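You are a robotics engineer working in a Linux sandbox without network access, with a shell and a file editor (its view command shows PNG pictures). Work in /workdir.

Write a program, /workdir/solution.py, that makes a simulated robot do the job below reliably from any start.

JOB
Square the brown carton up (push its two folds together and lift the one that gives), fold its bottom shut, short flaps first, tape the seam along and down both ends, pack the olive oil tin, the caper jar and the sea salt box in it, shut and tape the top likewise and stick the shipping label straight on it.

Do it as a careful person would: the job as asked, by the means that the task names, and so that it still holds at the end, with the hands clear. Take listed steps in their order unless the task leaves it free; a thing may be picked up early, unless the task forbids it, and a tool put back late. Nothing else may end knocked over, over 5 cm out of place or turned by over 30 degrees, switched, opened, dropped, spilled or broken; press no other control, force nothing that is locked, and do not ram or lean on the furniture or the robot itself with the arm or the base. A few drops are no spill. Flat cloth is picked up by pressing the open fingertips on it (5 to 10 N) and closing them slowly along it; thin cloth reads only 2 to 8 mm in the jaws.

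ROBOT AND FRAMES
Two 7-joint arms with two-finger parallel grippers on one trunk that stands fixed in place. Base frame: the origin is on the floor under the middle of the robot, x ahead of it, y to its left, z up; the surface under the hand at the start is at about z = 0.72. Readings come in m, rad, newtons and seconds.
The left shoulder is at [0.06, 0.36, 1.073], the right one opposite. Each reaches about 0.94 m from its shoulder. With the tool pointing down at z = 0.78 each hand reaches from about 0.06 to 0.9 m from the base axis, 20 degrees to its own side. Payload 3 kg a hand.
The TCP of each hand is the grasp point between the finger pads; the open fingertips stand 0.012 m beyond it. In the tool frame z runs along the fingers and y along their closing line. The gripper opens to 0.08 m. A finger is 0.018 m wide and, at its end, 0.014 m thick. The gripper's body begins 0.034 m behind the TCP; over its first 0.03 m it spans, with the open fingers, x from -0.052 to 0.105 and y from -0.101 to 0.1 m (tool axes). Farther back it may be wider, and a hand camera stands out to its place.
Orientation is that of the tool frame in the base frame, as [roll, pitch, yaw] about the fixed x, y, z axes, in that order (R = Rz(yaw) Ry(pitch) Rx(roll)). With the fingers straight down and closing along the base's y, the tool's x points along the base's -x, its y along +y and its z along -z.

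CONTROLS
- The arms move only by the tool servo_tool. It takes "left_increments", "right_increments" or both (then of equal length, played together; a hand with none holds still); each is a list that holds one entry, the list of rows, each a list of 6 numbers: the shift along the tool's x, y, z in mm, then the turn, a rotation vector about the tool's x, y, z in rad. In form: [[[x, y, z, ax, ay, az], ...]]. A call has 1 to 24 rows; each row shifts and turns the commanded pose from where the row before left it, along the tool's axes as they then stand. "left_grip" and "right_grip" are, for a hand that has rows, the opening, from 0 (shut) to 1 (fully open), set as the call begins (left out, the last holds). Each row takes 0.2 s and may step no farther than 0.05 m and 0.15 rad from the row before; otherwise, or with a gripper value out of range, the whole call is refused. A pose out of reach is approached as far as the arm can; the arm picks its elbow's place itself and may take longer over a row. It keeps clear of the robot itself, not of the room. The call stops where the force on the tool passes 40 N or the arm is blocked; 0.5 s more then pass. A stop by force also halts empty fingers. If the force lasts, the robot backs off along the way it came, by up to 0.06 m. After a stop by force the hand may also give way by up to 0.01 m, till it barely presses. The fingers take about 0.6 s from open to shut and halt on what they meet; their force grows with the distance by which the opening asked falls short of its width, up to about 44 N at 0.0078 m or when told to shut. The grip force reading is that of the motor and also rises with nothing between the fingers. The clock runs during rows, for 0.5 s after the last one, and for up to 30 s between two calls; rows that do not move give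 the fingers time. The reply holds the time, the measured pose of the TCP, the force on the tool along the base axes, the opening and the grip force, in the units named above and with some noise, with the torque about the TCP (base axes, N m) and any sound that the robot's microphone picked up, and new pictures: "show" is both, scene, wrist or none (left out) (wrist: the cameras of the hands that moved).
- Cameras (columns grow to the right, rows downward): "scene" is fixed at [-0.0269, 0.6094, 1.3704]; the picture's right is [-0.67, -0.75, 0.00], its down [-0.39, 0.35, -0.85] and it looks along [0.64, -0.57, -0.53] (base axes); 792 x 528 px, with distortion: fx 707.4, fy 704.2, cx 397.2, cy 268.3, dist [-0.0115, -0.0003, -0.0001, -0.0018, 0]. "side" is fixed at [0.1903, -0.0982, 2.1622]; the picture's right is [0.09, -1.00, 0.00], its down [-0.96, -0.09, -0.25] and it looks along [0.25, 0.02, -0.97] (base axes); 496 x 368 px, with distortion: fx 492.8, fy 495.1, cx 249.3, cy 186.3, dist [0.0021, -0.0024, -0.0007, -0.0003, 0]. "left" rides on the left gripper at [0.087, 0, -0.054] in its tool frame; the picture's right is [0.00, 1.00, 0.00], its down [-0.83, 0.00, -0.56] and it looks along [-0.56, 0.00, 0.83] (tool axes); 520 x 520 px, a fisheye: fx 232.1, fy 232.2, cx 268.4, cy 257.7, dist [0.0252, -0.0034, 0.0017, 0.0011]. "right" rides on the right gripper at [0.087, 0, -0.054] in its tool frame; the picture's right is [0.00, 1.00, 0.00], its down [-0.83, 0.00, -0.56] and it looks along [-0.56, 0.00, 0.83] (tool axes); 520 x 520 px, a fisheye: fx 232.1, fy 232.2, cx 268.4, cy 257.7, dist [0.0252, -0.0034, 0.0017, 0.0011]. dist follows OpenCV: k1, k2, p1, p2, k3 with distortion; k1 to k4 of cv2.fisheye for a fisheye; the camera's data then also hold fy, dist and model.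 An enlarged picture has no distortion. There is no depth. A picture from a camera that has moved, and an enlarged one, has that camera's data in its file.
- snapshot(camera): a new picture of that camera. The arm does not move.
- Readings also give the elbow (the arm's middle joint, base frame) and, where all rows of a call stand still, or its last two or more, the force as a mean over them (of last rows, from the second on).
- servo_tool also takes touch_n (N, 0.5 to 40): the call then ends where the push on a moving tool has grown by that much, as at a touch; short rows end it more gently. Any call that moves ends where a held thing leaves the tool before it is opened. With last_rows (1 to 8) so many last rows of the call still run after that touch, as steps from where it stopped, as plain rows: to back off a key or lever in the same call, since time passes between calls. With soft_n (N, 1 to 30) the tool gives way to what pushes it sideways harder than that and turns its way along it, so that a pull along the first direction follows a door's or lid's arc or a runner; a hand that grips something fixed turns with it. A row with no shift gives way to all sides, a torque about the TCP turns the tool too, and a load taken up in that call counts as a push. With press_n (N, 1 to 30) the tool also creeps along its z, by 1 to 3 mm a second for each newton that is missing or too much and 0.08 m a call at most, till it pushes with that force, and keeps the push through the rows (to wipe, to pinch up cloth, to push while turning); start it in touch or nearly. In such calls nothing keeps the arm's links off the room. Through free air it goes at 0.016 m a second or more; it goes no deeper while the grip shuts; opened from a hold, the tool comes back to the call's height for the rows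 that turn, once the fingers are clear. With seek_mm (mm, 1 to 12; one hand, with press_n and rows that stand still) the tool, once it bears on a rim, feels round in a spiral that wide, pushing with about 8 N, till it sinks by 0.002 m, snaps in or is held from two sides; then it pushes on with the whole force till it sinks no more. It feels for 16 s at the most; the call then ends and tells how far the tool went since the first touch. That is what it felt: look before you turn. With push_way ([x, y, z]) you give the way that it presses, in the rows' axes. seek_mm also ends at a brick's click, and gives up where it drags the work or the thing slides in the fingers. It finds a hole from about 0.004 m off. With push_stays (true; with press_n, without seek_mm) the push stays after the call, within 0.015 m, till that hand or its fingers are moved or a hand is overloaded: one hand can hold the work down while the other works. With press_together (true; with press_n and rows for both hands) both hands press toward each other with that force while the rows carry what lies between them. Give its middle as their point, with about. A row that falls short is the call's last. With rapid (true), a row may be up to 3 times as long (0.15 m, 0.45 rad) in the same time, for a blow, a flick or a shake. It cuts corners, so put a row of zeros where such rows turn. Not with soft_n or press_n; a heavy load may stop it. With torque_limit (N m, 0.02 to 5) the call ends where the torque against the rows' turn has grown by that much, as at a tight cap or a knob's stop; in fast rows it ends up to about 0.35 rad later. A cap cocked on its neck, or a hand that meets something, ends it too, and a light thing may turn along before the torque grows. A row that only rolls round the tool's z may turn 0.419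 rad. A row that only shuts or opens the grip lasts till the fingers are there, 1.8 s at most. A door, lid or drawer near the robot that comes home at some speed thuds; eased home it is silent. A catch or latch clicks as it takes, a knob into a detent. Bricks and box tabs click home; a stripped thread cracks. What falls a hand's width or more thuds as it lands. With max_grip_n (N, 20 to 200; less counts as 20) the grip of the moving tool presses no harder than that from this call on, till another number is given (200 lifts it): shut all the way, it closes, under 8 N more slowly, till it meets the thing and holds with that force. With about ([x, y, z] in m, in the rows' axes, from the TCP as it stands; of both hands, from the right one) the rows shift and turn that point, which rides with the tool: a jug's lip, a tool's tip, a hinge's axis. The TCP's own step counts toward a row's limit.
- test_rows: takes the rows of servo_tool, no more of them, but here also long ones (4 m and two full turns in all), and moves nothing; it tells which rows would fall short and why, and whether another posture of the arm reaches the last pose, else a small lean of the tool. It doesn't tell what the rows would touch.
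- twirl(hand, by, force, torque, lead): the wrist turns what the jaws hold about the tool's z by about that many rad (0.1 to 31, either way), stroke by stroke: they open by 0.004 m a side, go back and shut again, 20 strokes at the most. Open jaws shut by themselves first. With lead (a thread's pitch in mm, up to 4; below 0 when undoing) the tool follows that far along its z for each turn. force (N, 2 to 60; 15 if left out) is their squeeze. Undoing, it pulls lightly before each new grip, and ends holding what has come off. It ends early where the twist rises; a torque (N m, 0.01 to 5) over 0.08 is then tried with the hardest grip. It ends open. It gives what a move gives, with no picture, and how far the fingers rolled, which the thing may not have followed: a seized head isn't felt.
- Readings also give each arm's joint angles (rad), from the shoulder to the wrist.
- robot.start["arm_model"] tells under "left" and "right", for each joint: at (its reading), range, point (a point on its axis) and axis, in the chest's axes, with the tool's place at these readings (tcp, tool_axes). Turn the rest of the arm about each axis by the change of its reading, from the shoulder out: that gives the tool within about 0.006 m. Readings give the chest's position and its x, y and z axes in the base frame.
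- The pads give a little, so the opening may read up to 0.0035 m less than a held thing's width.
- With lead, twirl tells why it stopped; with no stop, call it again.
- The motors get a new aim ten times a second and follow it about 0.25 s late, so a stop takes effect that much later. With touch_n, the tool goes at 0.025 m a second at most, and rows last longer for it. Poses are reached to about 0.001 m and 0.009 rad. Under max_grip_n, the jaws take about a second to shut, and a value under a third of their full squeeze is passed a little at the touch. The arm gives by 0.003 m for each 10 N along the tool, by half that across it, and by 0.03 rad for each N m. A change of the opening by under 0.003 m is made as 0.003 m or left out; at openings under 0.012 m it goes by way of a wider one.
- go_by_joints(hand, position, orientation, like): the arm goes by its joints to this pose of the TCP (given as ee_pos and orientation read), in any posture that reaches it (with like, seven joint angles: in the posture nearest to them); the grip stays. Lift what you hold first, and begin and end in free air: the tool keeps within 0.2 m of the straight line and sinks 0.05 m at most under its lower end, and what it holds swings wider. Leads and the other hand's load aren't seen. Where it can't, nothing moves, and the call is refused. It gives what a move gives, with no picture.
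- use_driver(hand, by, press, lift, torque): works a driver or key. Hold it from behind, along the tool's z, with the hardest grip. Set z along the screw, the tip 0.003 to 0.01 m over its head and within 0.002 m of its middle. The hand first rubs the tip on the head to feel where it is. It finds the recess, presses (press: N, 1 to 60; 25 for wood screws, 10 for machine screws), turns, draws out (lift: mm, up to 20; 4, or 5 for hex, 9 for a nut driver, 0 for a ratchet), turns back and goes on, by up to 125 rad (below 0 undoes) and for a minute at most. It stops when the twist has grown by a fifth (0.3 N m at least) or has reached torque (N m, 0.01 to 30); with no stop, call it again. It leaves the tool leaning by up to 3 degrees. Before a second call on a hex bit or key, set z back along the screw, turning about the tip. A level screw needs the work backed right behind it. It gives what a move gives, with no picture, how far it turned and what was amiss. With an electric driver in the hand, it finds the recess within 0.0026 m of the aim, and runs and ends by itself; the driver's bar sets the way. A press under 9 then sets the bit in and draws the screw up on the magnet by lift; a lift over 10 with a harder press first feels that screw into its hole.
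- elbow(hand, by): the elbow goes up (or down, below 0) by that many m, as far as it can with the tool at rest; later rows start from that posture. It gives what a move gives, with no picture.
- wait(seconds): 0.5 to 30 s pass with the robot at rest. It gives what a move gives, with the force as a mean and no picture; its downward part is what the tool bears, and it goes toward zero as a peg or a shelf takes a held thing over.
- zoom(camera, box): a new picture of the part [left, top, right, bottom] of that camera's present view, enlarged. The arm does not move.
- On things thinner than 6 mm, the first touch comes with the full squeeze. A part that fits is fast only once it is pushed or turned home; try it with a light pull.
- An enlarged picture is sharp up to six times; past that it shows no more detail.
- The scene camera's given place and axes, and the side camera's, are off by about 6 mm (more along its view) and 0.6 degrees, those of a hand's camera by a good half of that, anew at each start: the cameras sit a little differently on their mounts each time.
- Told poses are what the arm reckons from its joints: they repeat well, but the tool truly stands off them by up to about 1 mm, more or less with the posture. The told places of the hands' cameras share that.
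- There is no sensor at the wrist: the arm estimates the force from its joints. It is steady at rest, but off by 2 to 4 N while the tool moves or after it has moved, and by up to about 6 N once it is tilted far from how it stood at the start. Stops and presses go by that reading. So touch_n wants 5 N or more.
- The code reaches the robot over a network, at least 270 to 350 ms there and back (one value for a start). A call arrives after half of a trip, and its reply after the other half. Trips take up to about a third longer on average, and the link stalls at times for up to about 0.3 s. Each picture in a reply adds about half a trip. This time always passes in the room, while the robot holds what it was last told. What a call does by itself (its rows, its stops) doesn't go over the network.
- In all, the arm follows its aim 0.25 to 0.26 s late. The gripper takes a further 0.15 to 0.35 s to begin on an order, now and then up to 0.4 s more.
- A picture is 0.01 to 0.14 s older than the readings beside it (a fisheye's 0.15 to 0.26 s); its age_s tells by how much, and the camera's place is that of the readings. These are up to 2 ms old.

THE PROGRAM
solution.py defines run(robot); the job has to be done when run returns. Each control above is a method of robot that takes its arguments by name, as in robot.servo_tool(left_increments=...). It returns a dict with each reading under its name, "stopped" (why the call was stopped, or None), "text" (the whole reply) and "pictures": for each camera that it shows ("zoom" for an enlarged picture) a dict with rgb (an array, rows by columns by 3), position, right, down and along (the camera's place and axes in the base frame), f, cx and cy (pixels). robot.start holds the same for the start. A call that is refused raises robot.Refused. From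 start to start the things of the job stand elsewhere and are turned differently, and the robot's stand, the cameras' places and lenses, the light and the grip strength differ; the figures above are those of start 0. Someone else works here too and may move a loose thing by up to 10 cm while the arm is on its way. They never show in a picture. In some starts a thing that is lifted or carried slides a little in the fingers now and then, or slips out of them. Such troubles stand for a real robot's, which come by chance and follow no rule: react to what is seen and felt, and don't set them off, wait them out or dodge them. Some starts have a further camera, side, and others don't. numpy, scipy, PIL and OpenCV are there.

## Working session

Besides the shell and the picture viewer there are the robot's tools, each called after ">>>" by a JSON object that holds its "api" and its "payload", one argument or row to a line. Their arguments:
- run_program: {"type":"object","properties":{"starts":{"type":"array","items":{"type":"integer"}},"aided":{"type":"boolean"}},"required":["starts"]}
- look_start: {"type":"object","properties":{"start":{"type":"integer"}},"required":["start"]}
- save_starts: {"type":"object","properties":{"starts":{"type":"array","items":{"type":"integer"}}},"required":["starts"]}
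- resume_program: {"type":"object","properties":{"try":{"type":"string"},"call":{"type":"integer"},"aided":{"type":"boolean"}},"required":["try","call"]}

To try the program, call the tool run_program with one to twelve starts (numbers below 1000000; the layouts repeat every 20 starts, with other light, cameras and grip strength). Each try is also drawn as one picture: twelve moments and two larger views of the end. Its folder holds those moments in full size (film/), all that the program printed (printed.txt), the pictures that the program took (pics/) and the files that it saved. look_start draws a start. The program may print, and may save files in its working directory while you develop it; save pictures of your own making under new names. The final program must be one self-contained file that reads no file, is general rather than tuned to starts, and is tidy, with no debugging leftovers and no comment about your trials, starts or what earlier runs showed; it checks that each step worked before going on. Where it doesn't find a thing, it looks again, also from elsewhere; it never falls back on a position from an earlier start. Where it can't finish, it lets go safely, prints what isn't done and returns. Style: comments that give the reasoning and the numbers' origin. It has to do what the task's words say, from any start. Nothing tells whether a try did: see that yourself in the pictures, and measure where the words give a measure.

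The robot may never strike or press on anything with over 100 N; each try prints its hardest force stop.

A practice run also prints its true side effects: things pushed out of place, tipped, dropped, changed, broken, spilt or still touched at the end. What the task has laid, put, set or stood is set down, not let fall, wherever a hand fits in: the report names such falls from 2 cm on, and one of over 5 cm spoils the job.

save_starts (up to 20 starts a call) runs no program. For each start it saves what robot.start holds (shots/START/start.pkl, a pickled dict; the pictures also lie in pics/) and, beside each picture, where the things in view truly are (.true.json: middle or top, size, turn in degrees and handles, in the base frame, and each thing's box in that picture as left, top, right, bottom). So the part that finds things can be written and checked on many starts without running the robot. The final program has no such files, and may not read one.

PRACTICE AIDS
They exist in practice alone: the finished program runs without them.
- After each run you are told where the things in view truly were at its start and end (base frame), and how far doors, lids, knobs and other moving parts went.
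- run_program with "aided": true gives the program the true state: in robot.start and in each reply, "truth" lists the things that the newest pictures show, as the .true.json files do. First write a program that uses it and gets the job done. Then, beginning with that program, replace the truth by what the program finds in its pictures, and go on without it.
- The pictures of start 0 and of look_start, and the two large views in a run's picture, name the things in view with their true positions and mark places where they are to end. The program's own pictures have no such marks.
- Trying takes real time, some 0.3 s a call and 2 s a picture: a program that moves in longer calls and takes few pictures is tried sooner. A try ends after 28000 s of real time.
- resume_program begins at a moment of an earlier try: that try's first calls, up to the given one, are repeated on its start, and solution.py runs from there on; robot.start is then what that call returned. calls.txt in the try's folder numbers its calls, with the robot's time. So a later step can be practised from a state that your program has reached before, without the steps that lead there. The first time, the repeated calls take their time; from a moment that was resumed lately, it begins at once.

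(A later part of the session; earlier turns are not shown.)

```bash
cd /workdir/dev; cat src/b_arms.py; cat x4.py; cat B
```

```text
# ---------------------------------------------------------------- the arms

EASY_YAW = {LEFT: -80, RIGHT: 60}           # the middle of each wrist's range over the table
CLEAR = 1.1                                 # a TCP this high clears everything on the table
FAST, SLOW, CREEP = 0.045, 0.014, 0.004     # m a row; a hard thing met at SLOW takes some 60 N


def lean_of(turn):
    """The shortest turn that takes fingers pointing down to where these point."""
    axis = np.cross(-Z, turn[:, 2])
    sine = np.linalg.norm(axis)
    return axis * (math.atan2(sine, -turn[2, 2]) / sine if sine > 1e-9 else 0)


def yaw_of(hand, turn):
    level = Rotation.from_rotvec(-lean_of(turn)).as_matrix() @ turn @ down(0).T
    return wrap(math.degrees(math.atan2(level[1, 0], level[0, 0])), EASY_YAW[hand])


def route(hand, start, end, step=math.inf):
    """Poses from start to end that turn the wrist the way round that its joint allows."""
    yaws, leans = [yaw_of(hand, pose[1]) for pose in (start, end)], [lean_of(pose[1]) for pose in (start, end)]
    turning = abs(yaws[1] - yaws[0]) + math.degrees(np.linalg.norm(leans[1] - leans[0]))
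    count = int(max(turning / 7.5, math.dist(start[0], end[0]) / step)) + 1
    return [(start[0] + (end[0] - start[0]) * k,
             Rotation.from_rotvec(leans[0] + (leans[1] - leans[0]) * k).as_matrix()
             @ down(yaws[0] + (yaws[1] - yaws[0]) * k)) for k in np.linspace(0, 1, count + 1)[1:]]


def easy_posture(hand, pose):
    """About the joint angles that reach the pose with the elbow up.

    The arms pick their own postures and drift toward their limits, so they return to this between steps.
    """
    x, y, _ = pose[0] - pose[1][:, 2] * 0.207 - SHOULDER[hand]
    bearing = math.atan2(y, x)
    return [-SIDE[hand] * bearing, 0, 0, 2, 0, 1.1, SIDE[hand] * (math.radians(yaw_of(hand, pose[1])) - bearing)]


# With the gun the right elbow is swung outward, or the forearm would meet the carton and the other arm.
# This is what that adds to the easy posture, by the arm's model.
WIDE = vec(-1.9, 0.8, 1.9, 0.5, -1, -0.3, 0.7)


def stretch(hand, pose):
    """From the shoulder to the wrist, which lies 0.207 m behind the TCP and 0.088 m to the side; 0.719 m at most."""
    flange = pose[0] - pose[1][:, 2] * 0.207 - SHOULDER[hand]
    along = flange @ pose[1][:, 2]
    return math.hypot(along, math.sqrt(max(flange @ flange - along ** 2, 0)) - 0.088)


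def within_reach(hand, pose):
    """The last joint turns 164 degrees either way from a hand yawed by 45 degrees."""
    x, y, _ = pose[0] - pose[1][:, 2] * 0.207 - SHOULDER[hand]
    return stretch(hand, pose) < 0.7 and abs(yaw_of(hand, pose[1]) - math.degrees(math.atan2(y, x)) + 45 * SIDE[hand]) < 155


def elbow_room(hand, point):
    """How much nearer to the shoulder an upright hand could be and still rise: the elbow folds no more at 0.3 m."""
    return float(np.linalg.norm((point - SHOULDER[hand])[:2])) - 0.3


def way_up(hand, pose):
    """Straight up to the clear height, but in or out where the arm's reach ends."""
    limit, way = max(stretch(hand, pose), 0.7), []
    inward = unit((SHOULDER[hand] - pose[0]) * (1, 1, 0)) * 0.003
    for z in np.linspace(pose[0][2], CLEAR, int((CLEAR - pose[0][2]) / FAST) + 2)[1:]:
        pose = raised(pose, z - pose[0][2])
        while stretch(hand, pose) > limit:
            pose = moved(pose, inward)
        while stretch(hand, pose) < 0.225:
            pose = moved(pose, -inward)
        way.append(pose)
    return way


class Chain:
    """An arm's joints, to foresee its postures: by its readings it follows a tool's way with the least joint motion."""

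    def __init__(self, model, chest):
        self.at, self.range, self.axes = np.array(model['at']), np.array(model['range']), unit(model['axis'])
        self.points, self.tool = np.array(model['point']) + chest, (np.array(model['tcp']) + chest, np.array(model['tool_axes']).T)

    def step(self, postures, pose):
        """For each row of joint angles: the least change toward the pose, how far off that is, and the joints' least leverage.

        A radian of the tool's turn counts as 0.3 m.
        """
        turn, shift, points, axes = np.eye(3), np.zeros((len(postures), 3)), [], []
        for point, axis, angles in zip(self.points, self.axes, (postures - self.at).T):
            points.append(turn @ point + shift)
            turn = turn @ Rotation.from_rotvec(np.outer(angles, axis)).as_matrix()
            axes.append(turn @ axis)
            shift = points[-1] - turn @ point
        position, axes = turn @ self.tool[0] + shift, np.stack(axes, 1)
        off = np.hstack([pose[0] - position, 0.3 * Rotation.from_matrix(pose[1] @ (turn @ self.tool[1]).swapaxes(1, 2)).as_rotvec()])
        effects = np.concatenate([np.cross(axes, position[:, None] - np.stack(points, 1)), 0.3 * axes], 2)
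        square = effects.swapaxes(1, 2) @ effects + 1e-4 * np.eye(6)
        change = effects @ np.linalg.solve(square, off[..., None])
        return change[..., 0], np.linalg.norm(off, axis=1), np.sqrt(np.linalg.eigvalsh(square)[:, 0])

    def follow(self, postures, poses):
        """The postures at the first pose, and how near each then comes to a joint's end or to a dead point."""
        first, room = None, np.inf
        for pose in poses:
            for _ in range(30 if first is None else 8):
                change, off, leverage = self.step(postures, pose)
                if off.max() < 0.001:
                    break
                postures = postures + change * 0.1 / np.abs(change).max(1, keepdims=True).clip(0.1)
            spare = np.hstack([postures - self.range[:, 0], self.range[:, 1] - postures, leverage[:, None] / 0.25]).min(1)
            first, room = postures if first is None else first, np.minimum(room, np.where(off < 0.01, spare, -1))
        return first, room


# Changes of posture that about keep the hand in place: the elbow swings round the line from the shoulder to the wrist.
SWERVES = np.array([(shoulder, lean, -shoulder, 0, wrist, 0, -wrist) for shoulder, lean, wrist
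                    in itertools.product(sorted(np.linspace(-1.6, 1.6, 17), key=abs), (0, 0.5, -0.5), (0, 1, -1))])


class Arms:
    """Moves the hands through poses of the base frame and keeps the last readings."""

    def __init__(self, robot):
        self.robot, self.reading, self.heard, self.wide = robot, {}, '', False
        self.call('wait', seconds=0.5)
        self.aim = {hand: self.pose(hand) for hand in HANDS}
        self.left_chain = Chain(robot.start['arm_model'][LEFT], np.array(self.reading['chest position']))

    def call(self, control, **arguments):
        try:
            reply = getattr(self.robot, control)(**arguments)
        except self.robot.Refused as refusal:
            raise Trouble(f'{control} was refused: {refusal}') from None
        self.reading.update(reply)
        self.heard += ''.join(line for line in reply['text'].splitlines() if line.startswith('heard'))
        return reply

    def pose(self, hand):
        return (np.array(self.reading[hand + '_ee_pos']),
                Rotation.from_euler('xyz', self.reading[hand + '_orientation']).as_matrix())

    def opening(self, hand):
        return self.reading[hand + '_opening']

    def force(self, hand):
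        return np.array(self.reading[hand + '_contact_force'])

    def rows(self, hand, poses):
        return [[[*map(float, a[1].T @ (b[0] - a[0]) * 1000), *map(float, Rotation.from_matrix(a[1].T @ b[1]).as_rotvec())]
                 for a, b in zip([self.aim[hand], *poses], poses)]]

    def can(self, hand, poses):
        """Whether the arm would get through these poses, 24 at most."""
        return 'fall short' not in self.call('test_rows', **{hand + '_increments': self.rows(hand, poses)})['text']

    def move(self, step=FAST, turn=0.14, grip=None, rest=0, **options):
        """Take left and/or right through a pose or a list of poses, in straight lines and in step.

        step and turn limit a row, grip is the opening of the moving hands and rest adds still rows.
        """
        ways = {hand: options.pop(hand) for hand in HANDS if hand in options}
        ways = {hand: [self.aim[hand], *(way if isinstance(way, list) else [way])] for hand, way in ways.items()}
        legs = max(len(way) for way in ways.values())
        paths = {hand: [] for hand in ways}
        for leg in range(1, legs):
            spans = {}
            for hand, way in ways.items():
                start, end = way[min(leg - 1, len(way) - 1)], way[min(leg, len(way) - 1)]
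                spans[hand] = start, end[0] - start[0], Rotation.from_matrix(start[1].T @ end[1]).as_rotvec()
            count = max(1, *(math.ceil(max(np.linalg.norm(shift) / step, np.linalg.norm(twist) / turn) - 1e-6)
                             for _, shift, twist in spans.values()))
            for hand, (start, shift, twist) in spans.items():
                paths[hand] += [(start[0] + shift * k, start[1] @ Rotation.from_rotvec(twist * k).as_matrix())
                                for k in np.arange(1, count + 1) / count]
        paths = {hand: path + path[-1:] * rest for hand, path in paths.items()}
        total = max(len(path) for path in paths.values())
        for first in range(0, total, 24):
            arguments = dict(options)
            for hand, path in paths.items():
                arguments[hand + '_increments'] = self.rows(hand, path[first:first + 24])
                if grip is not None:
                    arguments[hand + '_grip'] = min(1.0, grip / OPEN)
            reply = self.call('servo_tool', **arguments)
            short = 'out of reach' in reply['text']
            for hand, path in paths.items():
                # After a stop or a row that fell short the robot goes on from where it is.
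                self.aim[hand] = self.pose(hand) if reply['stopped'] or short else path[first:first + 24][-1]
            if short or (reply['stopped'] and 'touch_n' not in options):
                raise Trouble(reply['stopped'] or 'a pose was out of reach')
            if reply['stopped']:
                break
        return reply

    def go(self, **options):
        """Like move, for long ways through free air."""
        for hand in HANDS:
            if hand in options:
                poses = options[hand] if isinstance(options[hand], list) else [options[hand]]
                options[hand] = [p for a, b in zip([self.aim[hand], *poses], poses) for p in route(hand, a, b)]
        return self.move(**options)

    def both(self, poses, values, **options):
        """Move the left hand through poses(1, value) and the right through poses(-1, value)."""
        return self.move(**{hand: [poses(SIDE[hand], value) for value in values] for hand in HANDS}, **options)

    def grip(self, hand, opening, **options):
        """Four still rows cover the fingers' delay and their travel."""
        self.move(grip=opening, rest=3, **{hand: self.aim[hand]}, **options)
        return self.opening(hand)

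    def rise(self, *hands):
        low = {hand: way_up(hand, self.aim[hand]) for hand in hands if self.aim[hand][0][2] < CLEAR - 0.02}
        if low:
            self.move(**low)

    def by_joints(self, hand, pose, like):
        try:
            self.call('go_by_joints', hand=hand, position=[*map(float, pose[0])], like=[*map(float, like)],
                      orientation=[*map(float, Rotation.from_matrix(pose[1]).as_euler('xyz'))])
            self.aim[hand] = self.pose(hand)
        except Trouble:
            self.go(**{hand: pose})

    def escape(self, hand):
        """Rise; an arm that is held by its joints' ends does so with its hand turning upright."""
        try:
            self.rise(hand)
        except Trouble:
            upright = way_up(hand, (self.aim[hand][0], down(yaw_of(hand, self.aim[hand][1]))))[-1]
            self.by_joints(hand, upright, self.reading[hand + '_joint angles'])

    def ease(self, hand, pose, wide=False):
        """Go to a high pose in an easy posture. The right elbow swings out or back far from the other arm."""
        self.rise(hand)
        if hand == RIGHT and wide != self.wide:
            aside, self.wide = (vec(0.56, -0.6, CLEAR), down(0)), wide
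            self.by_joints(hand, aside, easy_posture(hand, aside))
        self.by_joints(hand, pose, easy_posture(hand, pose) + WIDE * wide)

    def ready(self, *poses):
        """The left arm works across the robot and leaning back, where it can run into its joints' ends.

        So before it goes through these poses and up again, it takes the nearest posture from which it stays 0.2 rad off them.
        """
        self.rise(LEFT)
        way, present = [self.aim[LEFT]], np.array(self.reading['left_joint angles'])
        for pose in (*poses, *way_up(LEFT, poses[-1])):
            way += route(LEFT, way[-1], pose, 0.03)
        starts, room = self.left_chain.follow(present + SWERVES, way)
        # Small differences grow where two axes line up, so a posture is only as good as the worst within 0.25 rad of it.
        apart = np.linalg.norm(starts - starts[:, None], axis=2)
        best = np.argmax(np.where(apart < 0.25, room, 0.2).clip(-0.3, 0.2).min(1) - 0.04 * apart[0])
        if best:
            self.by_joints(LEFT, self.aim[LEFT], starts[best])

    def park(self, hand):
        """Out of the other arm's way."""
        self.ease(hand, (vec(0.45, 0.25, CLEAR), down(-60)) if hand == LEFT else (vec(0.45, -0.65, CLEAR), down(20)))

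TRIES_=1
def do(self,name,step): step()
Job.do=do
def roll_tape(self):
        arms, box, r = self.arms, self.box, ROLLER_R
        give = np.interp(arms.reading['right_finger_force'], [21, 36], [0.007, 0])
        def gun(x, z, lean):
            return holding(gun_at(box, x, z, lean), GUN_GRASP)
        def F(tag): print('  F',tag,fm(arms.force(RIGHT)@box.axes,1),'o%.1f'%(arms.opening(RIGHT)*1000),fm((arms.pose(RIGHT)[0]-arms.aim[RIGHT][0])@box.axes*1000,1),'L',fm(arms.force(LEFT)@box.axes,1),arms.heard[-12:]); arms.heard=''
        arms.go(right=[moved(gun(0.06, 0.11, -10), -box.y * 0.1), gun(END + 0.01, 0.07, -12), gun(END + r + 0.012, 0.02, -18)], step=0.03, turn=0.1)
        arms.move(right=gun(END + r + 0.012, -0.04, LEAN), step=0.02)
        arms.move(right=gun(END + r + 0.004, -0.04, LEAN), step=0.003,rest=3); F('free')
        for d,z in WAY:
            arms.move(right=gun(END + r - d, z, LEAN), step=STEP, rest=REST); F((d,z))
        arms.move(right=[gun(END + 0.004 - give / 3, r + 0.005, max(LEAN,-20)), gun(END - 0.012, r + 0.005, -10)], step=0.005, rest=3); F('over')
        for z in (0,0.002,0.004):
            arms.move(right=gun(END - 0.018, r - z, -10), step=0.005, rest=3); F(('top',z))
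        arms.move(right=gun(0.05, r - 0.004, -5), step=0.005, rest=2); F('mid')
        arms.move(left=hold_long(box, 0.04), step=0.01)
        arms.go(left=making_way(box)[:1]); arms.rise(LEFT)
        arms.move(right=gun(-0.03,0.1,-5)); arms.move(right=moved(arms.aim[RIGHT],-box.y*0.2-box.x*0.05))
        arms.ease(LEFT, vantage(self.box.at(0.09, 0), self.box.yaw + 45, 0.11, 0.16, 20)); v=self.view(LEFT); tape_cover(box,[v,v])
        cv2.imwrite('end.png',cv2.resize(v.picture['rgb'][175:275,225:325,::-1],(400,400),interpolation=cv2.INTER_CUBIC))
        raise Trouble('end')
Job.roll_tape=roll_tape
LEAN=0; STEP=0.005; REST=1
WAY=[(0.009,-0.04),(0.0125,-0.022),(0.016,-0.004),(0.013,0.006)]
#!/usr/bin/env python3
"""B [run_dir_prefix stage] [last=N] [extra.py]: build the debug solution.py (optionally resuming at a stage)"""
import sys,glob,pickle,base64,zlib,os
src=''.join(open(f).read() for f in sorted(glob.glob('/workdir/dev/src/[a-fz]_*.py')))
a=[x for x in sys.argv[1:] if not x.startswith('last=') and not x.endswith('.py')]
for x in sys.argv[1:]:
    if x.startswith('last='): src+=f'\nLAST={x[5:]}\n'
    if x.endswith('.py'): src+='\n'+open('/workdir/dev/'+x).read()
if a:
    d=glob.glob(f'/workdir/runs/{a[0]}*')[0]; raw=open(f'{d}/state{a[1]}.pkl','rb').read()
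    src+=f'\nRESUME={base64.b64encode(zlib.compress(raw))!r}\n'; print('resume',os.path.basename(d),'call',pickle.loads(raw)['n'])
compile(src,'s','exec'); open('/workdir/solution.py','w').write(src)
```

```bash
cd /workdir/dev; ./Q 086 124 112 126 R | cut -c1-260; cat src/d_poses.py | sed -n 150,276p
```

```text
113 282 servo (560,-385,807) F(0,-1,1) o40.1 q(-1.25,0.77,0.99,2.38,-1.65,0.42,0.96)
115 286 servo (562,-385,760) F(0,-1,1) o40.1 q(-1.18,0.89,0.89,2.31,-1.82,0.45,1.06)
116 287 servo (562,-385,752) F(1,-0,2) o40.1 q(-1.17,0.91,0.88,2.29,-1.85,0.45,1.07)
117 289 servo (561,-385,752) F(0,-1,2) o22.1 q(-1.17,0.91,0.88,2.29,-1.85,0.45,1.07)
118 291 servo (562,-385,792) F(-0,1,-4) o22.1 q(-1.23,0.81,0.96,2.35,-1.70,0.44,0.99)
120 295 servo (561,-385,1052) F(2,-1,-4) o22.1 q(-1.92,0.73,1.93,2.44,-0.92,0.84,0.45)
122 298 servo (572,-318,1083) F(0,-2,1) o0.0 q(-1.62,0.69,1.82,2.17,-0.47,1.14,0.59)


def making_way(box):
    """The left hand's way from the one hold to the other, round the gun."""
    return [moved(hold_long(box, 0.08), box.y * 0.15), moved(hold_side(box, 0.08), box.y * 0.1), hold_side(box, 0.015)]


def at_wall(box, s, gap, lean, opening, x=0.0, z=-0.025):
    return touching(leaning(box, s, lean), box.at(x, s * (HALF_W + BOARD + gap), z), s * box.y, opening)


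def nudging(box, s, gap):
    return at_wall(box, s, gap, 30 if box.origin[2] > RIM_UPRIGHT + 0.01 else 15, OPEN)


def clamping(box, s, gap):
    """Nearly level, so that the fingers' ends bear on the wall: their sides are too smooth to hold it."""
    return at_wall(box, s, gap, 82, 0.05, x=-0.055, z=-0.02)


def splaying(box, s, bend, away=0.0):
    """The fingers on the inside of a long flap that is bent outward (below 0)."""
    hinge, normal, way = long_flap(box, s, bend)
    point = hinge + way * np.interp(bend, [-150, -90], [0.045, 0.055]) - normal * away
    return touching(leaning(box, s, np.interp(bend, [-90, -20], [3, 20])), point, -normal, 0.06)


def unsplaying(box, s, bend, away=0.0):
    """The side of the fingers at the edge of a splayed long flap; once it is up, their tips on its outside."""
    hinge, normal, way = long_flap(box, s, bend)
    turn = leaning(box, s, 25)
    if bend < -25:
        return hinge + way * FLAP + normal * BOARD + turn[:, 0] * (0.009 + away), turn
    return touching(turn, hinge + way * 0.058 + normal * (BOARD + away), normal, 0.06)


def quarter_turn(start, end):
    """Middles and turns of a carton that is lifted, tipped away from the robot by 90 degrees and lowered.

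    start and end are Places at its middle. Midway that is 0.22 m up: its corners
    hang 0.135 m under it and have to pass over the label feeder.
    """
    way = [(start.origin + Z * 0.02, np.eye(3))]
    for share in np.linspace(0, 1, 16):
        middle = start.origin + (end.origin - start.origin) * share
        middle[2] = TABLE + 0.22
        way.append((middle, rot(Z, start.yaw + (end.yaw - start.yaw) * share) @ rot(Y, 90 * share) @ start.axes.T))
    return way + [(end.origin + Z * 0.012, way[-1][1])]


def carried(pose, about, way):
    return [(middle + turn @ (pose[0] - about), turn @ pose[1]) for middle, turn in way]


# The gun is taken where its handle ends at the roll, as near its centre of weight
# as the fingers get. That leaves 0.2 N m, which a weak grip does not hold, so the hand
# leans back till the camera's housing lies on the handle's end and stops it from tipping.
GUN_GRASP = vec(0.05, 0, 0.002), rot(Y, -19) @ down(0)


def gun_at(box, x, z, lean):
    """The gun's frame with its roller's axis at x along the seam and z over the shut flaps.

    At lean 0 its nose points straight down; a greater lean tips the handle toward the robot.
    """
    axes = box.axes @ rot(Y, -lean) @ np.column_stack([-Z, X, -Y])
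    return box.at(x, 0, BOARD + z) - axes @ GUN_ROLLER, axes


def holding(thing, grasp):
    """The hand's pose that puts a thing, gripped so, at this pose."""
    return thing[0] + thing[1] @ grasp[0], thing[1] @ grasp[1]


def gun_tail(gun, turn=0):
    """The hand at the end of the gun's handle; with a turn of 180 its camera is over the gun."""
    return gun.at(-0.045, 0), gun.axes @ rot(Y, -15) @ down(turn)


def gun_laying(gun):
    """The way that lays a hanging gun down round its nose, 0.285 m from the fingers.

    Friction lets it hang up to 19 degrees off plumb, so the hand leans by twice that to get the nose ahead.
    """
    return [(gun.at(0.24, 0, -0.015 * math.cos(math.radians(tilt))) + gun.axes @ rot(Y, -tilt) @ Z * 0.285,
             gun.axes @ rot(Y, -np.interp(tilt, [30, 60], [40, 15])) @ down(0)) for tilt in range(20, 91, 5)]


def top_grip(place, z, lean, roll=0):
    """The fingertips at the height z over a place, closing across its x, the camera toward +x."""
    turn = place.axes @ rot(X, roll) @ rot(Y, lean) @ frame(-Z, X)
    return place.level(z).origin - turn[:, 2] * TIP, turn


def label_pinch(place, x, y, z, pitch=35):
    """The left hand's fingertips at a point of the place, pointing along its x and pitched down."""
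    turn = place.axes @ rot(Y, pitch) @ frame(X, Y)
    return place.at(x, y, z) - turn[:, 2] * TIP, turn


def label_way(label):
    """The hand's way to the label's near end, and back with the label.

    Pinched 20 mm in at a pitch of 35 degrees, its end bends up by 12 mm.
    """
    def at(x, z):
        return label_pinch(label, x - LABEL_L / 2 + 0.02, 0, z + 0.012)
    return ([at(-0.04, 0.03), at(-0.04, -0.006), at(-0.004, -0.006), at(0, 0)],
            [at(-0.01, 0.004), at(-0.03, 0.015), at(-0.06, 0.04), at(-0.08, 0.13)])


def label_spot(box):
    """As on the leaflet, the label goes lengthwise in the middle of one half of the top; this is its far end."""
    return box.shifted(LABEL_L / 2, HALF_W + BOARD - LABEL_W / 2)


def laying_way(box):
    """The hand's way down with the label and off it. It hangs at 47 degrees, so its far end touches first."""
    def at(x, z, pitch):
        return label_pinch(label_spot(box), x, 0, z, pitch)
    return ([at(-0.067, 0.11, 35), at(-0.067, 0.069, 35), at(-0.078, 0.054, 35), at(-0.086, 0.038, 40),
             at(-0.089, 0.025, 48), at(-0.088, 0.017, 55)],
            [at(-0.118, 0.02, 55), at(-0.135, 0.035, 55), at(-0.135, 0.1, 70)])


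def label_presses(box):
    return [top_grip(label_spot(box).shifted(x, 0), RIM_UPRIGHT - 0.003, 0) for x in (-0.019, -0.057, -0.09)]
```

```bash
cd /workdir/dev; cat src/z_debug.py; cat Q; cat G
```

```text
# ================================================================ DEV ONLY
import sys, json, pickle, base64, traceback, time, zlib
np.set_printoptions(precision=1, suppress=True, linewidth=200)
class D: log=None; n=0; truth={}; first={}; pics=0; last=[]; t0=0
def print(*a):
    if D.log is None: D.log=open('log.txt','w')
    D.log.write(' '.join(str(x) for x in a)+'\n'); D.log.flush()
def fm(v,k=0): return '('+','.join(f'{x:.{k}f}' for x in v)+')'
def fp(p): return 'None' if p is None else ('(%.0f,%.0f,%.1f)'%(p.origin[0]*1000,p.origin[1]*1000,p.yaw) if isinstance(p,Place) else str(p))
def enc(o):
    if isinstance(o,(Place,Eye,Room)): return {'__c':type(o).__name__,**{k:enc(v) for k,v in vars(o).items()}}
    if isinstance(o,dict): return {k:enc(v) for k,v in o.items()}
    if type(o) in (list,tuple): return type(o)(enc(v) for v in o)
    if isinstance(o,np.ndarray) and o.size>3000: return o.astype(np.float16)
    return o
def dec(o):
    if isinstance(o,dict) and '__c' in o:
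        x=object.__new__(globals()[o['__c']]); vars(x).update({k:dec(v) for k,v in o.items() if k!='__c'}); return x
    if isinstance(o,dict): return {k:dec(v) for k,v in o.items()}
    if type(o) in (list,tuple): return type(o)(dec(v) for v in o)
    if isinstance(o,np.ndarray) and o.dtype==np.float16: return o.astype(float)
    return o
_call=Arms.call
def call(self,control,**kw):
    D.n+=1
    try: r=_call(self,control,**kw)
    except Trouble as t: D.n-=1; print('  REFUSED',str(t)[:200]); raise
    for t in r.get('truth',[]) or []: D.truth[t['name']]=t
    ex=[l for l in r['text'].split('\n') if l and not l.startswith(('stops so far','clock','left_','right_','chest','camera','picture')) and 'joints allow' not in l and 'every row' not in l]
    if control in('snapshot','zoom'): ex=[l for l in ex if l.startswith('heard')]
    ex=[l for l in ex if set(l[6:].replace(',',' ').split())!={'rip'}]
    if ex: print(f'  #{D.n}',control[:5],' | '.join(ex)[:260])
    if 'left_ee_pos' in r:
        with open('q.txt','a') as f:
            f.write(f"{D.n} {r['clock']:.0f} {control[:5]} "+' '.join(f"{h[0].upper()}{fm(np.array(r[h+'_ee_pos'])*1000)} F{fm(r[h+'_contact_force'])} o{r[h+'_opening']*1000:.1f} q{fm(r[h+'_joint angles'],2)}" for h in HANDS)+'\n')
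        for h in HANDS:
            if np.linalg.norm(r[h+'_contact_force'])>26: print(f'  #{D.n} FORCE',h,fm(r[h+'_contact_force']))
    return r
Arms.call=call
_view=Job.view
def view(self,hand):
    old=D.truth; D.truth={}
    v=_view(self,hand); name=f'v{D.n:03d}{hand[0]}'; v.name=name; v.truth=D.truth; D.truth={**old,**D.truth}
    cv2.imwrite(name+'.png',v.picture['rgb'][...,::-1])
    json.dump({**{k:np.asarray(x).tolist() for k,x in v.picture.items() if k!='rgb'},'hand':hand,'mount':v.eye.mount.tolist(),'cast':v.eye.cast.tolist(),'level':v.eye.table_level,'truth':v.truth},open(name+'.json','w'))
    for n,t in v.truth.items():
        if n in (*GOODS,'red tape gun','brown carton') and 'centre' in t:
            if n in D.first and math.dist(D.first[n],t['centre'])>0.006 and n!='brown carton': print(f'  #{D.n} moved {n} {fm(np.array(D.first[n])*1000)}->{fm(np.array(t["centre"])*1000)} yaw{t["yaw"]} tilt{t["tilt"]}')
            D.first[n]=t['centre']
    return v
Job.view=view
def carton_error(blocks,yaw,T,lying):
    walls=blocks[::3]; mid=walls[:,0]+walls[:,1:].sum(1)/2; es=[]
    for n in ('brown carton','brown carton back wall','brown carton left wall','brown carton right wall'):
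        if n in T:
            d=mid-T[n]['centre']; es.append(d[np.argmin(np.linalg.norm(d,axis=1))])
    s='e'+fm(np.mean(es,0)*1000,1)+'max%.1f'%(np.linalg.norm(es,axis=1).max()*1000) if es else ''
    if 'brown carton' in T: s+=' dyaw%.1f'%wrap(yaw-T['brown carton']['yaw'],period=90)
    return s+' '+' '.join(''.join(w[0] if w!='back' else 'k' for w in k.split()[2:])+f"={T[k]['now']:.0f}" for k in sorted(T) if 'now' in T[k] and 'carton' in k and abs(T[k]['now'])>2.5 and 'back wall' not in k and 'right wall' not in k)
_locate=Job.locate
def locate(self,posture,guess,views):
    numbers,agree=_locate(self,posture,guess,views); T={k:t for v in views for k,t in v.truth.items()}
    with open('fits.txt','a') as f: f.write(json.dumps([[k for k,p in POSTURES.items() if p is posture][0],list(guess),[v.name for v in views],list(numbers),agree])+'\n')
    print(f'  #{D.n} see {fp(Place(*numbers[:3]))} d{fm((numbers-guess)[:2]*1000)} {fm(numbers[3:])} a{agree:.2f}',carton_error(posture.model(numbers),numbers[2],T,False))
    return numbers,agree
Job.locate=locate
def thing_error(p,n):
    t=D.truth.get(n)
    if not p or not t or 'centre' not in t: return ''
    off={'red tape gun':('handles',7,0),'shipping label':('centre',0,90)}.get(n,('centre',0,0)); c=t[off[0]]; c=c[0] if off[0]=='handles' else c
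    e=Place(c[0],c[1],t['yaw']+off[2]).local(p.origin)*1000
    return 'e(%.1f,%.1f,%.1f)'%(e[0]-off[1]+5.5*(n==TIN),e[1],0 if n==JAR else wrap(p.yaw-t['yaw']-off[2],period=360 if n in(TIN,'red tape gun') else 180))
def logged(name,thing=None):
    f=globals()[name]
    def g(*a,**k):
        t=time.process_time(); r=f(*a,**k); t=time.process_time()-t
        if isinstance(r,Plan): print(f'  {name} {fp(r.choice)} {r.blocking or ""} {t:.1f}s')
        else: n=thing or a[0]; print(f'  {name} {n[-3:]} {fp(r)}',thing_error(r,n))
        return r
    g.__name__=name; globals()[name]=g
for _n in [n for n in globals() if n.startswith('plan_')]+['find_good']: logged(_n)
_refit=refit
def refit(model,place,tint,a,b):
    ag=fit(model,place.numbers,(0.005,0.005,4),[b],tint); r=_refit(model,place,tint,a,b); n='red tape gun' if tint=='red' else tint if isinstance(tint,str) else SALT; print('  refit',b.name,fp(r),thing_error(r,n),'a%.2f d%.1f'%(ag[1],Place(*ag[0]).apart(place)*1000)); return r
logged('find_gun','red tape gun'); logged('find_overturned_gun','red tape gun'); logged('find_label','shipping label')
_cover=tape_cover
def tape_cover(box,views):
    r=_cover(box,views); print('  tape',fm(r,3),views[0].name); return r
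_bare=bare_share
_check=Job.check_carton
def check_carton(self,*hands):
    global fit
    f=fit
    def g(model,guess,spread,views,*a,**k):
        n,agree=f(model,guess,spread,views,*a,**k); print('  hover',views[0].name,fm((n-guess)[:2]*1000,1),'%.1f a%.2f b%.2f'%(n[2]-guess[2],agree,_bare(model(guess),views))); return n,agree
    fit=g
    try: _check(self,*hands)
    finally: fit=f
Job.check_carton=check_carton
_lot=Job.label_on_top
def label_on_top(self):
    l=_lot(self); t=D.truth.get('shipping label',{})
    print('  label',l and (fm(self.box.local(l.origin)[:2]*1000,1),round(wrap(l.yaw-self.box.yaw,period=180),1)),t and 'true '+fm(self.box.local(t['centre'])*1000,1)+' %.0f tilt %s'%(wrap(t['yaw']+90-self.box.yaw,period=180),t['tilt'])); return l
Job.label_on_top=label_on_top
def gun_state(job,tag):
    t=[t for t in job.arms.call('snapshot',camera='scene').get('truth',[]) or [] if t['name']=='red tape gun']
    if t and 'handles' in t[0]:
        p,R=job.arms.pose(RIGHT); A=R@GUN_GRASP[1].T; o=p-A@GUN_GRASP[0]; r=job.arms.reading
        print('  gun',tag,'handle',fm(A.T@(t[0]['handles'][0]-o)*1000-(7,0,0),1),'centre',fm(A.T@(t[0]['centre']-o)*1000,1),'ff%.0f o%.1f'%(r['right_finger_force'],r['right_opening']*1000))
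_roll=Job.roll_tape
def roll_tape(self):
    gun_state(self,'lifted')
    try: _roll(self)
    finally: gun_state(self,'after')
Job.roll_tape=roll_tape
_do=Job.let_go
def let_go(self):
    if sys.exc_info()[2] is None: return _do(self)
    D.pics+=1; print(f'  TROUBLE{D.pics} #{D.n}',''.join(f'{f.name}:{f.lineno} ' for f in traceback.extract_tb(sys.exc_info()[2])[1:]))
    for c in ('scene',*HANDS):
        r=self.arms.call('snapshot',camera=c); cv2.imwrite(f'y{D.pics}_{c}.png',r['pictures'][c]['rgb'][...,::-1])
    _do(self)
Job.let_go=let_go
def run(robot):
    job=Job(robot); first=0
    if 'RESUME' in globals():
        S=pickle.loads(zlib.decompress(base64.b64decode(RESUME))); first=S['k']; D.n+=S['n']; vars(job).update(dec(S['job'])); job.arms.aim=S['aim']; job.gun_home=job.gun_home or job.room.gun
        if 9<=first<=11: job.see_carton()
    try:
        for k,(name,step) in enumerate(job.steps()):
            if k<first: continue
            if k>=globals().get('LAST',99): break
            pickle.dump(dict(k=k,n=D.n,aim=job.arms.aim,job=enc({a:v for a,v in vars(job).items() if a not in('arms','clouds','last_views')})),open(f'state{k}.pkl','wb'))
            print(f"[{k}] {name} #{D.n} t{job.arms.reading['clock']:.0f}")
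            job.do(name,step)
            if k==0:
                print('  cal',carton_error(job.carton_blocks(),job.box.yaw,D.truth,True),[fm(e.mount*1000,1) for e in job.eyes.values()],fp(job.box))
        print('DONE',f"t{job.arms.reading['clock']:.0f}")
    except Exception as e:
        print('FAILED',f'#{D.n}',repr(e)[:300]); print(''.join(f'{f.name}:{f.lineno} ' for f in traceback.extract_tb(e.__traceback__)))
        for c in ('scene',*HANDS): cv2.imwrite(f'z_{c}.png',robot.snapshot(camera=c)['pictures'][c]['rgb'][...,::-1])
#!/usr/bin/env python3
"""Q run start from to [L|R]: readings"""
import sys,re
r,s,a,b=sys.argv[1:5]; h=sys.argv[5] if len(sys.argv)>5 else 'L'
for l in open(f'/workdir/runs/{int(r):03d}_start{s}/q.txt'):
    n=int(l.split()[0])
    if int(a)<=n<=int(b):
        head,rest=l.split(' L(',1); L,R=rest.split(' R(')
        print(head,'('+(L if h=='L' else R).strip())
#!/usr/bin/env python3
"""G run [starts..] [-s stage] : condensed logs (only troubles and unusual lines)"""
import sys,glob,re
a=sys.argv[1:]; run=a[0]; ks=a[1:]
for d in sorted(glob.glob(f'/workdir/runs/{int(run):03d}_*'),key=lambda d:int(d.split('start')[1])):
    if ks and d.split('start')[1] not in ks: continue
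    print('==',d[14:]); stage=''; seen=set()
    for l in open(d+'/log.txt'):
        l=l.rstrip()
        if l.startswith('['): stage=l.split(']')[0]+'] '+l.split()[-2]; continue
        if re.match(r'\s+(#\d+ see|hover|find_|plan_|cal |refit)',l):
            m=re.search(r'hover.* a([\d.]+)',l)
            if not (m and float(m.group(1))<0.45) and 'None' not in l: continue
        if re.search(r'heard: (rip|snap|,| )*$',l) or 'test_' in l: continue
        key=re.sub(r'[-\d.#]+','',l)
        if key in seen and 'tape (' not in l and 'moved' not in l: continue
        seen.add(key)
        if stage: print(stage); stage=''
        print(l[:200])
```

```bash
cd /workdir/runs; cat 086_start124/log.txt | tail -20 | cut -c1-300; ls 086_start124; grep -l "thud" 0[678]*/log.txt | head -40
```

```text
[5] shutting and taping the bottom #87 t213
  hover v091l (0.2,-0.2) -0.2 a0.73 b0.02
  #106 see (443,-137,43.6) d(-5,0) (2,90,90,90,90) a0.73 e(0.3,-0.1,0.0)max1.0 dyaw0.6 kbf=90 fbf=90 ftf=4 lbf=90 lw=89 rbf=90
  find_gun gun (511,-390,6.8) e(1.4,-0.0,0.8)
  refit v112r (511,-390,6.8) e(1.0,-0.0,0.8) a0.81 d0.8
  refit v114r (512,-391,6.9) e(1.7,-0.4,0.9) a0.60 d3.2
  #119 moved red tape gun (594,-363,749)->(594,-364,788) yaw7.0 tilt1
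  #121 moved red tape gun (594,-364,788)->(593,-363,1048) yaw7.0 tilt1
  #122 servo heard: thud, thud, thud | stopped in row 6 (right hand): the held thing left the tool; the commanded pose is now the measured one
FAILED #122 Trouble('stopped in row 6 (right hand): the held thing left the tool; the commanded pose is now the measured one')
run:2562 do:2573 shut_and_tape:2340 roll_tape:2581 go:421 move:410 
calls.txt
film
film.png
fits.txt
log.txt
pics
printed.txt
q.txt
solution.py
state5.pkl
v091l.json
v091l.png
v106r.json
v106r.png
v109r.json
v109r.png
v112r.json
v112r.png
v114r.json
v114r.png
v119r.json
v119r.png
v121r.json
v121r.png
z_left.png
z_right.png
z_scene.png
076_start10/log.txt
076_start19/log.txt
079_start103/log.txt
079_start104/log.txt
079_start109/log.txt
081_start125/log.txt
086_start124/log.txt
```

```bash
cd /workdir/runs; for d in 07[0-9]_* 08[0-9]_*; do n=$(grep -c "slipped\|not between\|left the tool\|leaves the" $d/log.txt 2>/dev/null); [ "$n" != "0" ] && echo "== $d" && grep "slipped\|not between\|left the tool\|leaves the\|thud" $d/log.txt | cut -c1-200; done
```

```text
== 074_start2
  #319 servo stopped in row 3 (left hand): the held thing left the tool; the commanded pose is now the measured one
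packing the caper jar: stopped in row 3 (left hand): the held thing left the tool; the commanded pose is now the measured one
== 076_start16
  #254 servo hardest press of base, trunk or arm so far: 41 N | stops so far: 2, the hardest at 50 N | stopped in row 4 (right hand): the held thing left the tool; the commanded pose is now the measur
shutting and taping the bottom: stopped in row 4 (right hand): the held thing left the tool; the commanded pose is now the measured one
== 076_start4
  #167 servo hardest press of base, trunk or arm so far: 42 N | stops so far: 1 | stopped in row 5 (right hand): the held thing left the tool; the commanded pose is now the measured one
shutting and taping the bottom: stopped in row 5 (right hand): the held thing left the tool; the commanded pose is now the measured one
== 079_start103
  #151 servo stopped in row 5 (right hand): the held thing left the tool; the commanded pose is now the measured one
shutting and taping the bottom: stopped in row 5 (right hand): the held thing left the tool; the commanded pose is now the measured one
  #235 servo heard: thud | stopped in row 20 (right hand): the held thing left the tool; the commanded pose is now the measured one
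shutting and taping the bottom: stopped in row 20 (right hand): the held thing left the tool; the commanded pose is now the measured one
== 079_start104
  #158 servo heard: thud | stopped in row 7 (right hand): the held thing left the tool; the commanded pose is now the measured one
shutting and taping the bottom: stopped in row 7 (right hand): the held thing left the tool; the commanded pose is now the measured one
== 079_start108
  #284 servo stopped in row 3 (left hand): the held thing left the tool; the commanded pose is now the measured one
packing the caper jar: stopped in row 3 (left hand): the held thing left the tool; the commanded pose is now the measured one
== 079_start109
  #169 servo heard: thud | stopped in row 5 (right hand): the held thing left the tool; the commanded pose is now the measured one
shutting and taping the bottom: stopped in row 5 (right hand): the held thing left the tool; the commanded pose is now the measured one
== 079_start110
  #421 servo stops so far: 1, the hardest at 49 N | stopped in row 4 (right hand): the held thing left the tool; the commanded pose is now the measured one
shutting and taping the top: stopped in row 4 (right hand): the held thing left the tool; the commanded pose is now the measured one
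  #471 servo stops so far: 1, the hardest at 49 N | stopped in row 5 (right hand): the held thing left the tool; the commanded pose is now the measured one
shutting and taping the top: stopped in row 5 (right hand): the held thing left the tool; the commanded pose is now the measured one
  #521 servo stops so far: 1, the hardest at 49 N | stopped in row 5 (right hand): the held thing left the tool; the commanded pose is now the measured one
shutting and taping the top: stopped in row 5 (right hand): the held thing left the tool; the commanded pose is now the measured one
== 080_start104
shutting and taping the bottom: slipped
== 081_start121
  #151 servo stopped in row 5 (right hand): the held thing left the tool; the commanded pose is now the measured one
taking the tape gun: stopped in row 5 (right hand): the held thing left the tool; the commanded pose is now the measured one
== 081_start125
  #159 servo heard: thud | stopped in row 5 (right hand): the held thing left the tool; the commanded pose is now the measured one
shutting and taping the bottom: stopped in row 5 (right hand): the held thing left the tool; the commanded pose is now the measured one
== 086_start124
  #122 servo heard: thud, thud, thud | stopped in row 6 (right hand): the held thing left the tool; the commanded pose is now the measured one
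FAILED #122 Trouble('stopped in row 6 (right hand): the held thing left the tool; the commanded pose is now the measured one')
```

```bash
cd /workdir/dev; ./M @86_124 3 520 v119r v121r z_right z_scene z_left; for r in 081 082 083 084 085 086; do ./Q $r 124 117 123 R | cut -c1-100; echo; done
```

```text
117 288 servo (560,-384,791) F(1,1,-3) o22.1 q(-1.22,0.81,0.95,2.36,-1.71,0.43,0.99)
119 292 servo (560,-384,1050) F(-1,1,-2) o22.1 q(-1.93,0.73,1.93,2.44,-0.92,0.83,0.46)
122 300 servo (582,-33,1138) F(-3,-4,-4) o22.1 q(-0.55,0.95,1.26,1.45,0.33,1.60,1.59)
123 302 servo (600,11,1071) F(-2,-4,-3) o22.1 q(-0.35,1.08,1.15,1.28,0.27,1.61,1.66)

117 288 servo (561,-384,751) F(-0,-0,1) o22.1 q(-1.16,0.91,0.87,2.29,-1.84,0.45,1.07)
118 291 servo (561,-385,792) F(2,-1,-5) o22.1 q(-1.23,0.81,0.95,2.36,-1.71,0.43,0.99)
120 295 servo (559,-385,1052) F(0,-1,-4) o22.1 q(-1.93,0.73,1.93,2.44,-0.92,0.83,0.46)
122 301 servo (584,-33,1139) F(-3,-5,-3) o22.1 q(-0.55,0.95,1.26,1.44,0.32,1.61,1.59)
123 303 servo (602,12,1072) F(-1,-4,-4) o22.1 q(-0.36,1.08,1.15,1.28,0.27,1.60,1.66)

117 288 servo (562,-384,752) F(-1,-2,2) o22.1 q(-1.16,0.91,0.87,2.29,-1.85,0.45,1.08)
118 290 servo (562,-385,792) F(0,-1,-4) o22.1 q(-1.22,0.81,0.95,2.35,-1.71,0.43,1.00)
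120 294 servo (562,-384,1051) F(0,-0,-4) o22.1 q(-1.92,0.72,1.92,2.44,-0.92,0.83,0.46)
122 300 servo (582,-31,1138) F(-2,-4,-3) o22.1 q(-0.55,0.95,1.26,1.44,0.33,1.60,1.58)
123 303 servo (600,13,1072) F(-2,-2,-3) o22.1 q(-0.35,1.08,1.15,1.28,0.27,1.61,1.66)



117 289 servo (561,-385,752) F(0,-1,2) o22.1 q(-1.17,0.91,0.88,2.29,-1.85,0.45,1.07)
118 291 servo (562,-385,792) F(-0,1,-4) o22.1 q(-1.23,0.81,0.96,2.35,-1.70,0.44,0.99)
120 295 servo (561,-385,1052) F(2,-1,-4) o22.1 q(-1.92,0.73,1.93,2.44,-0.92,0.84,0.45)
122 298 servo (572,-318,1083) F(0,-2,1) o0.0 q(-1.62,0.69,1.82,2.17,-0.47,1.14,0.59)
```

View /tmp/a.jpg

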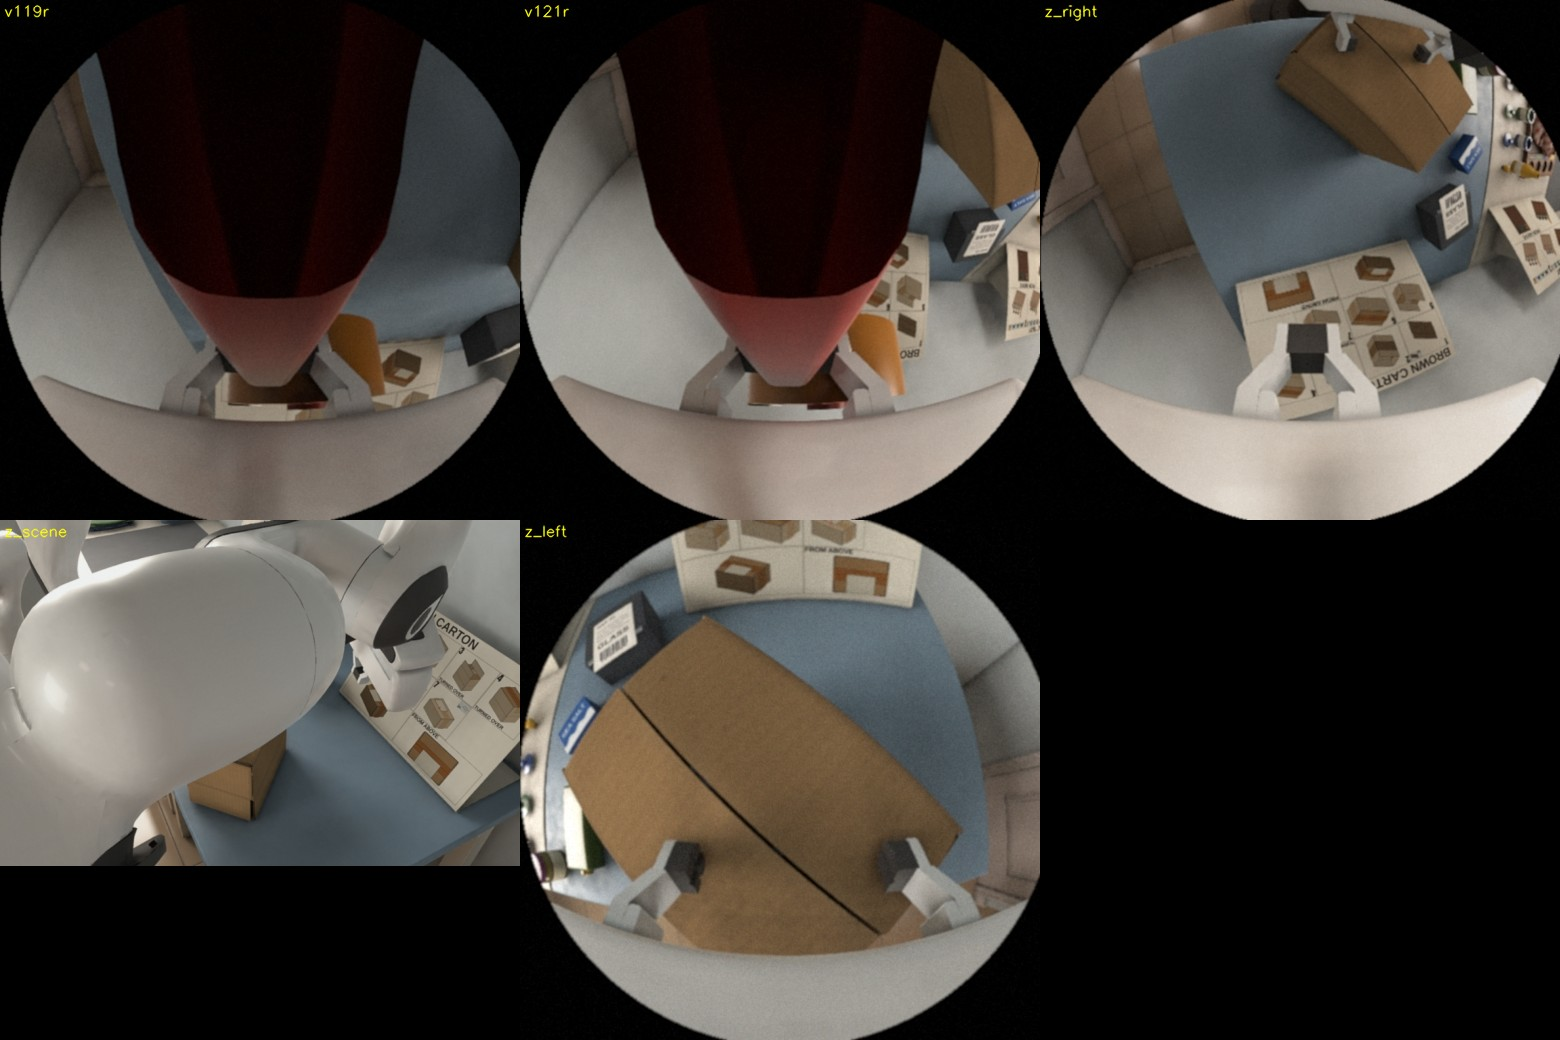

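>>> {"api": "resume_program", "payload": {
  "try": "081_start124",
  "call": 86,
  "aided": true
}}

```text
start 124: the program ran to its end; ended at 339 s after 58 calls; force stops 0; side effects: order gun is still touched; picture: runs/087_start124/film.png
truly, at the start (base frame, m): brown carton middle [0.552, -0.034, 0.722], turned -95.0 degrees; olive oil tin middle [0.421, 0.143, 0.74], turned -178.0 degrees; brown carton inside top [0.508, -0.03, 0.793], turned -95.0 degrees; caper jar middle [0.358, 0.236, 0.753], turned 135.0 degrees; sea salt box middle [0.583, 0.157, 0.74], turned -43.0 degrees; shipping label middle [0.704, 0.076, 0.795], turned -69.0 degrees; brown carton back wall middle [0.54, -0.173, 0.731], turned to 178.0 degrees (shut 90.0, open 0.0); brown carton back bottom flap middle [0.454, -0.165, 0.731], turned to 0.0 degrees (shut 90.0, open 0.0); brown carton front bottom flap middle [0.466, -0.026, 0.722], turned to 0.0 degrees (shut 90.0, open 0.0); brown carton left wall middle [0.556, 0.001, 0.728], turned to 2.0 degrees (shut 90.0, open 0.0); brown carton left bottom flap middle [0.473, 0.009, 0.728], turned to 0.0 degrees (shut 90.0, open 0.0); brown carton right wall middle [0.537, -0.208, 0.724], turned to 2.0 degrees (shut 90.0, open 0.0); brown carton right bottom flap middle [0.455, -0.2, 0.724], turned to -0.0 degrees (shut 90.0, open 0.0); brown carton back top flap middle [0.626, -0.181, 0.731], turned to 0.0 degrees (shut 90.0, open 0.0); brown carton front top flap middle [0.638, -0.041, 0.722], turned to 0.0 degrees (shut 90.0, open 0.0); brown carton left top flap middle [0.638, -0.006, 0.728], turned to 0.0 degrees (shut 90.0, open 0.0)
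truly, at the end (base frame, m): brown carton middle [0.395, -0.084, 0.841], turned -136.0 degrees; olive oil tin middle [0.421, 0.143, 0.74], turned -178.0 degrees; brown carton inside top [0.445, -0.136, 0.886], turned -136.0 degrees; caper jar middle [0.358, 0.236, 0.753], turned 135.0 degrees; sea salt box middle [0.583, 0.157, 0.74], turned -43.0 degrees; shipping label middle [0.704, 0.076, 0.795], turned -69.0 degrees; red tape gun middle [0.565, -0.292, 1.129], turned -136.0 degrees; brown carton left bottom flap middle [0.494, -0.087, 0.888], turned to 90.0 degrees (shut 90.0, open 0.0); brown carton left wall middle [0.521, -0.063, 0.841], turned to 88.5 degrees (shut 90.0, open 0.0); brown carton front bottom flap middle [0.42, -0.109, 0.892], turned to 90.3 degrees (shut 90.0, open 0.0); brown carton back bottom flap middle [0.467, -0.164, 0.892], turned to 90.3 degrees (shut 90.0, open 0.0); brown carton right bottom flap middle [0.392, -0.186, 0.888], turned to 90.0 degrees (shut 90.0, open 0.0); brown carton left top flap middle [0.521, -0.063, 0.759], turned to 0.0 degrees (shut 90.0, open 0.0); brown carton back wall middle [0.492, -0.19, 0.841], turned to 91.5 degrees (shut 90.0, open 0.0); brown carton front top flap middle [0.396, -0.084, 0.755], turned to 1.6 degrees (shut 90.0, open 0.0); label feeder middle [0.728, 0.086, 0.757], turned -69.0 degrees
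truly, parts that move: brown carton back wall turns from 90 (shut) to 0 (open) degrees: 178 at the start, 90.5 to 178 on the way, 91.5 at the end; brown carton back bottom flap turns from 90 (shut) to 0 (open) degrees: 0 at the start, -0.1 to 90.3 on the way, 90.3 at the end; brown carton front bottom flap turns from 90 (shut) to 0 (open) degrees: 0 at the start, 0 to 90.3 on the way, 90.3 at the end; brown carton left wall turns from 90 (shut) to 0 (open) degrees: 2 at the start, 2 to 89.5 on the way, 88.5 at the end; brown carton left bottom flap turns from 90 (shut) to 0 (open) degrees: 0 at the start, 0 to 96.4 on the way, 90 at the end; brown carton right wall turns from 90 (shut) to 0 (open) degrees: 2 at the start, 2 to 89.5 on the way, 88.5 at the end; brown carton right bottom flap turns from 90 (shut) to 0 (open) degrees: -0 at the start, -0 to 95.1 on the way, 90 at the end; brown carton back top flap turns from 90 (shut) to 0 (open) degrees: 0 at the start, -1.9 to 1.1 on the way, -0.9 at the end
```

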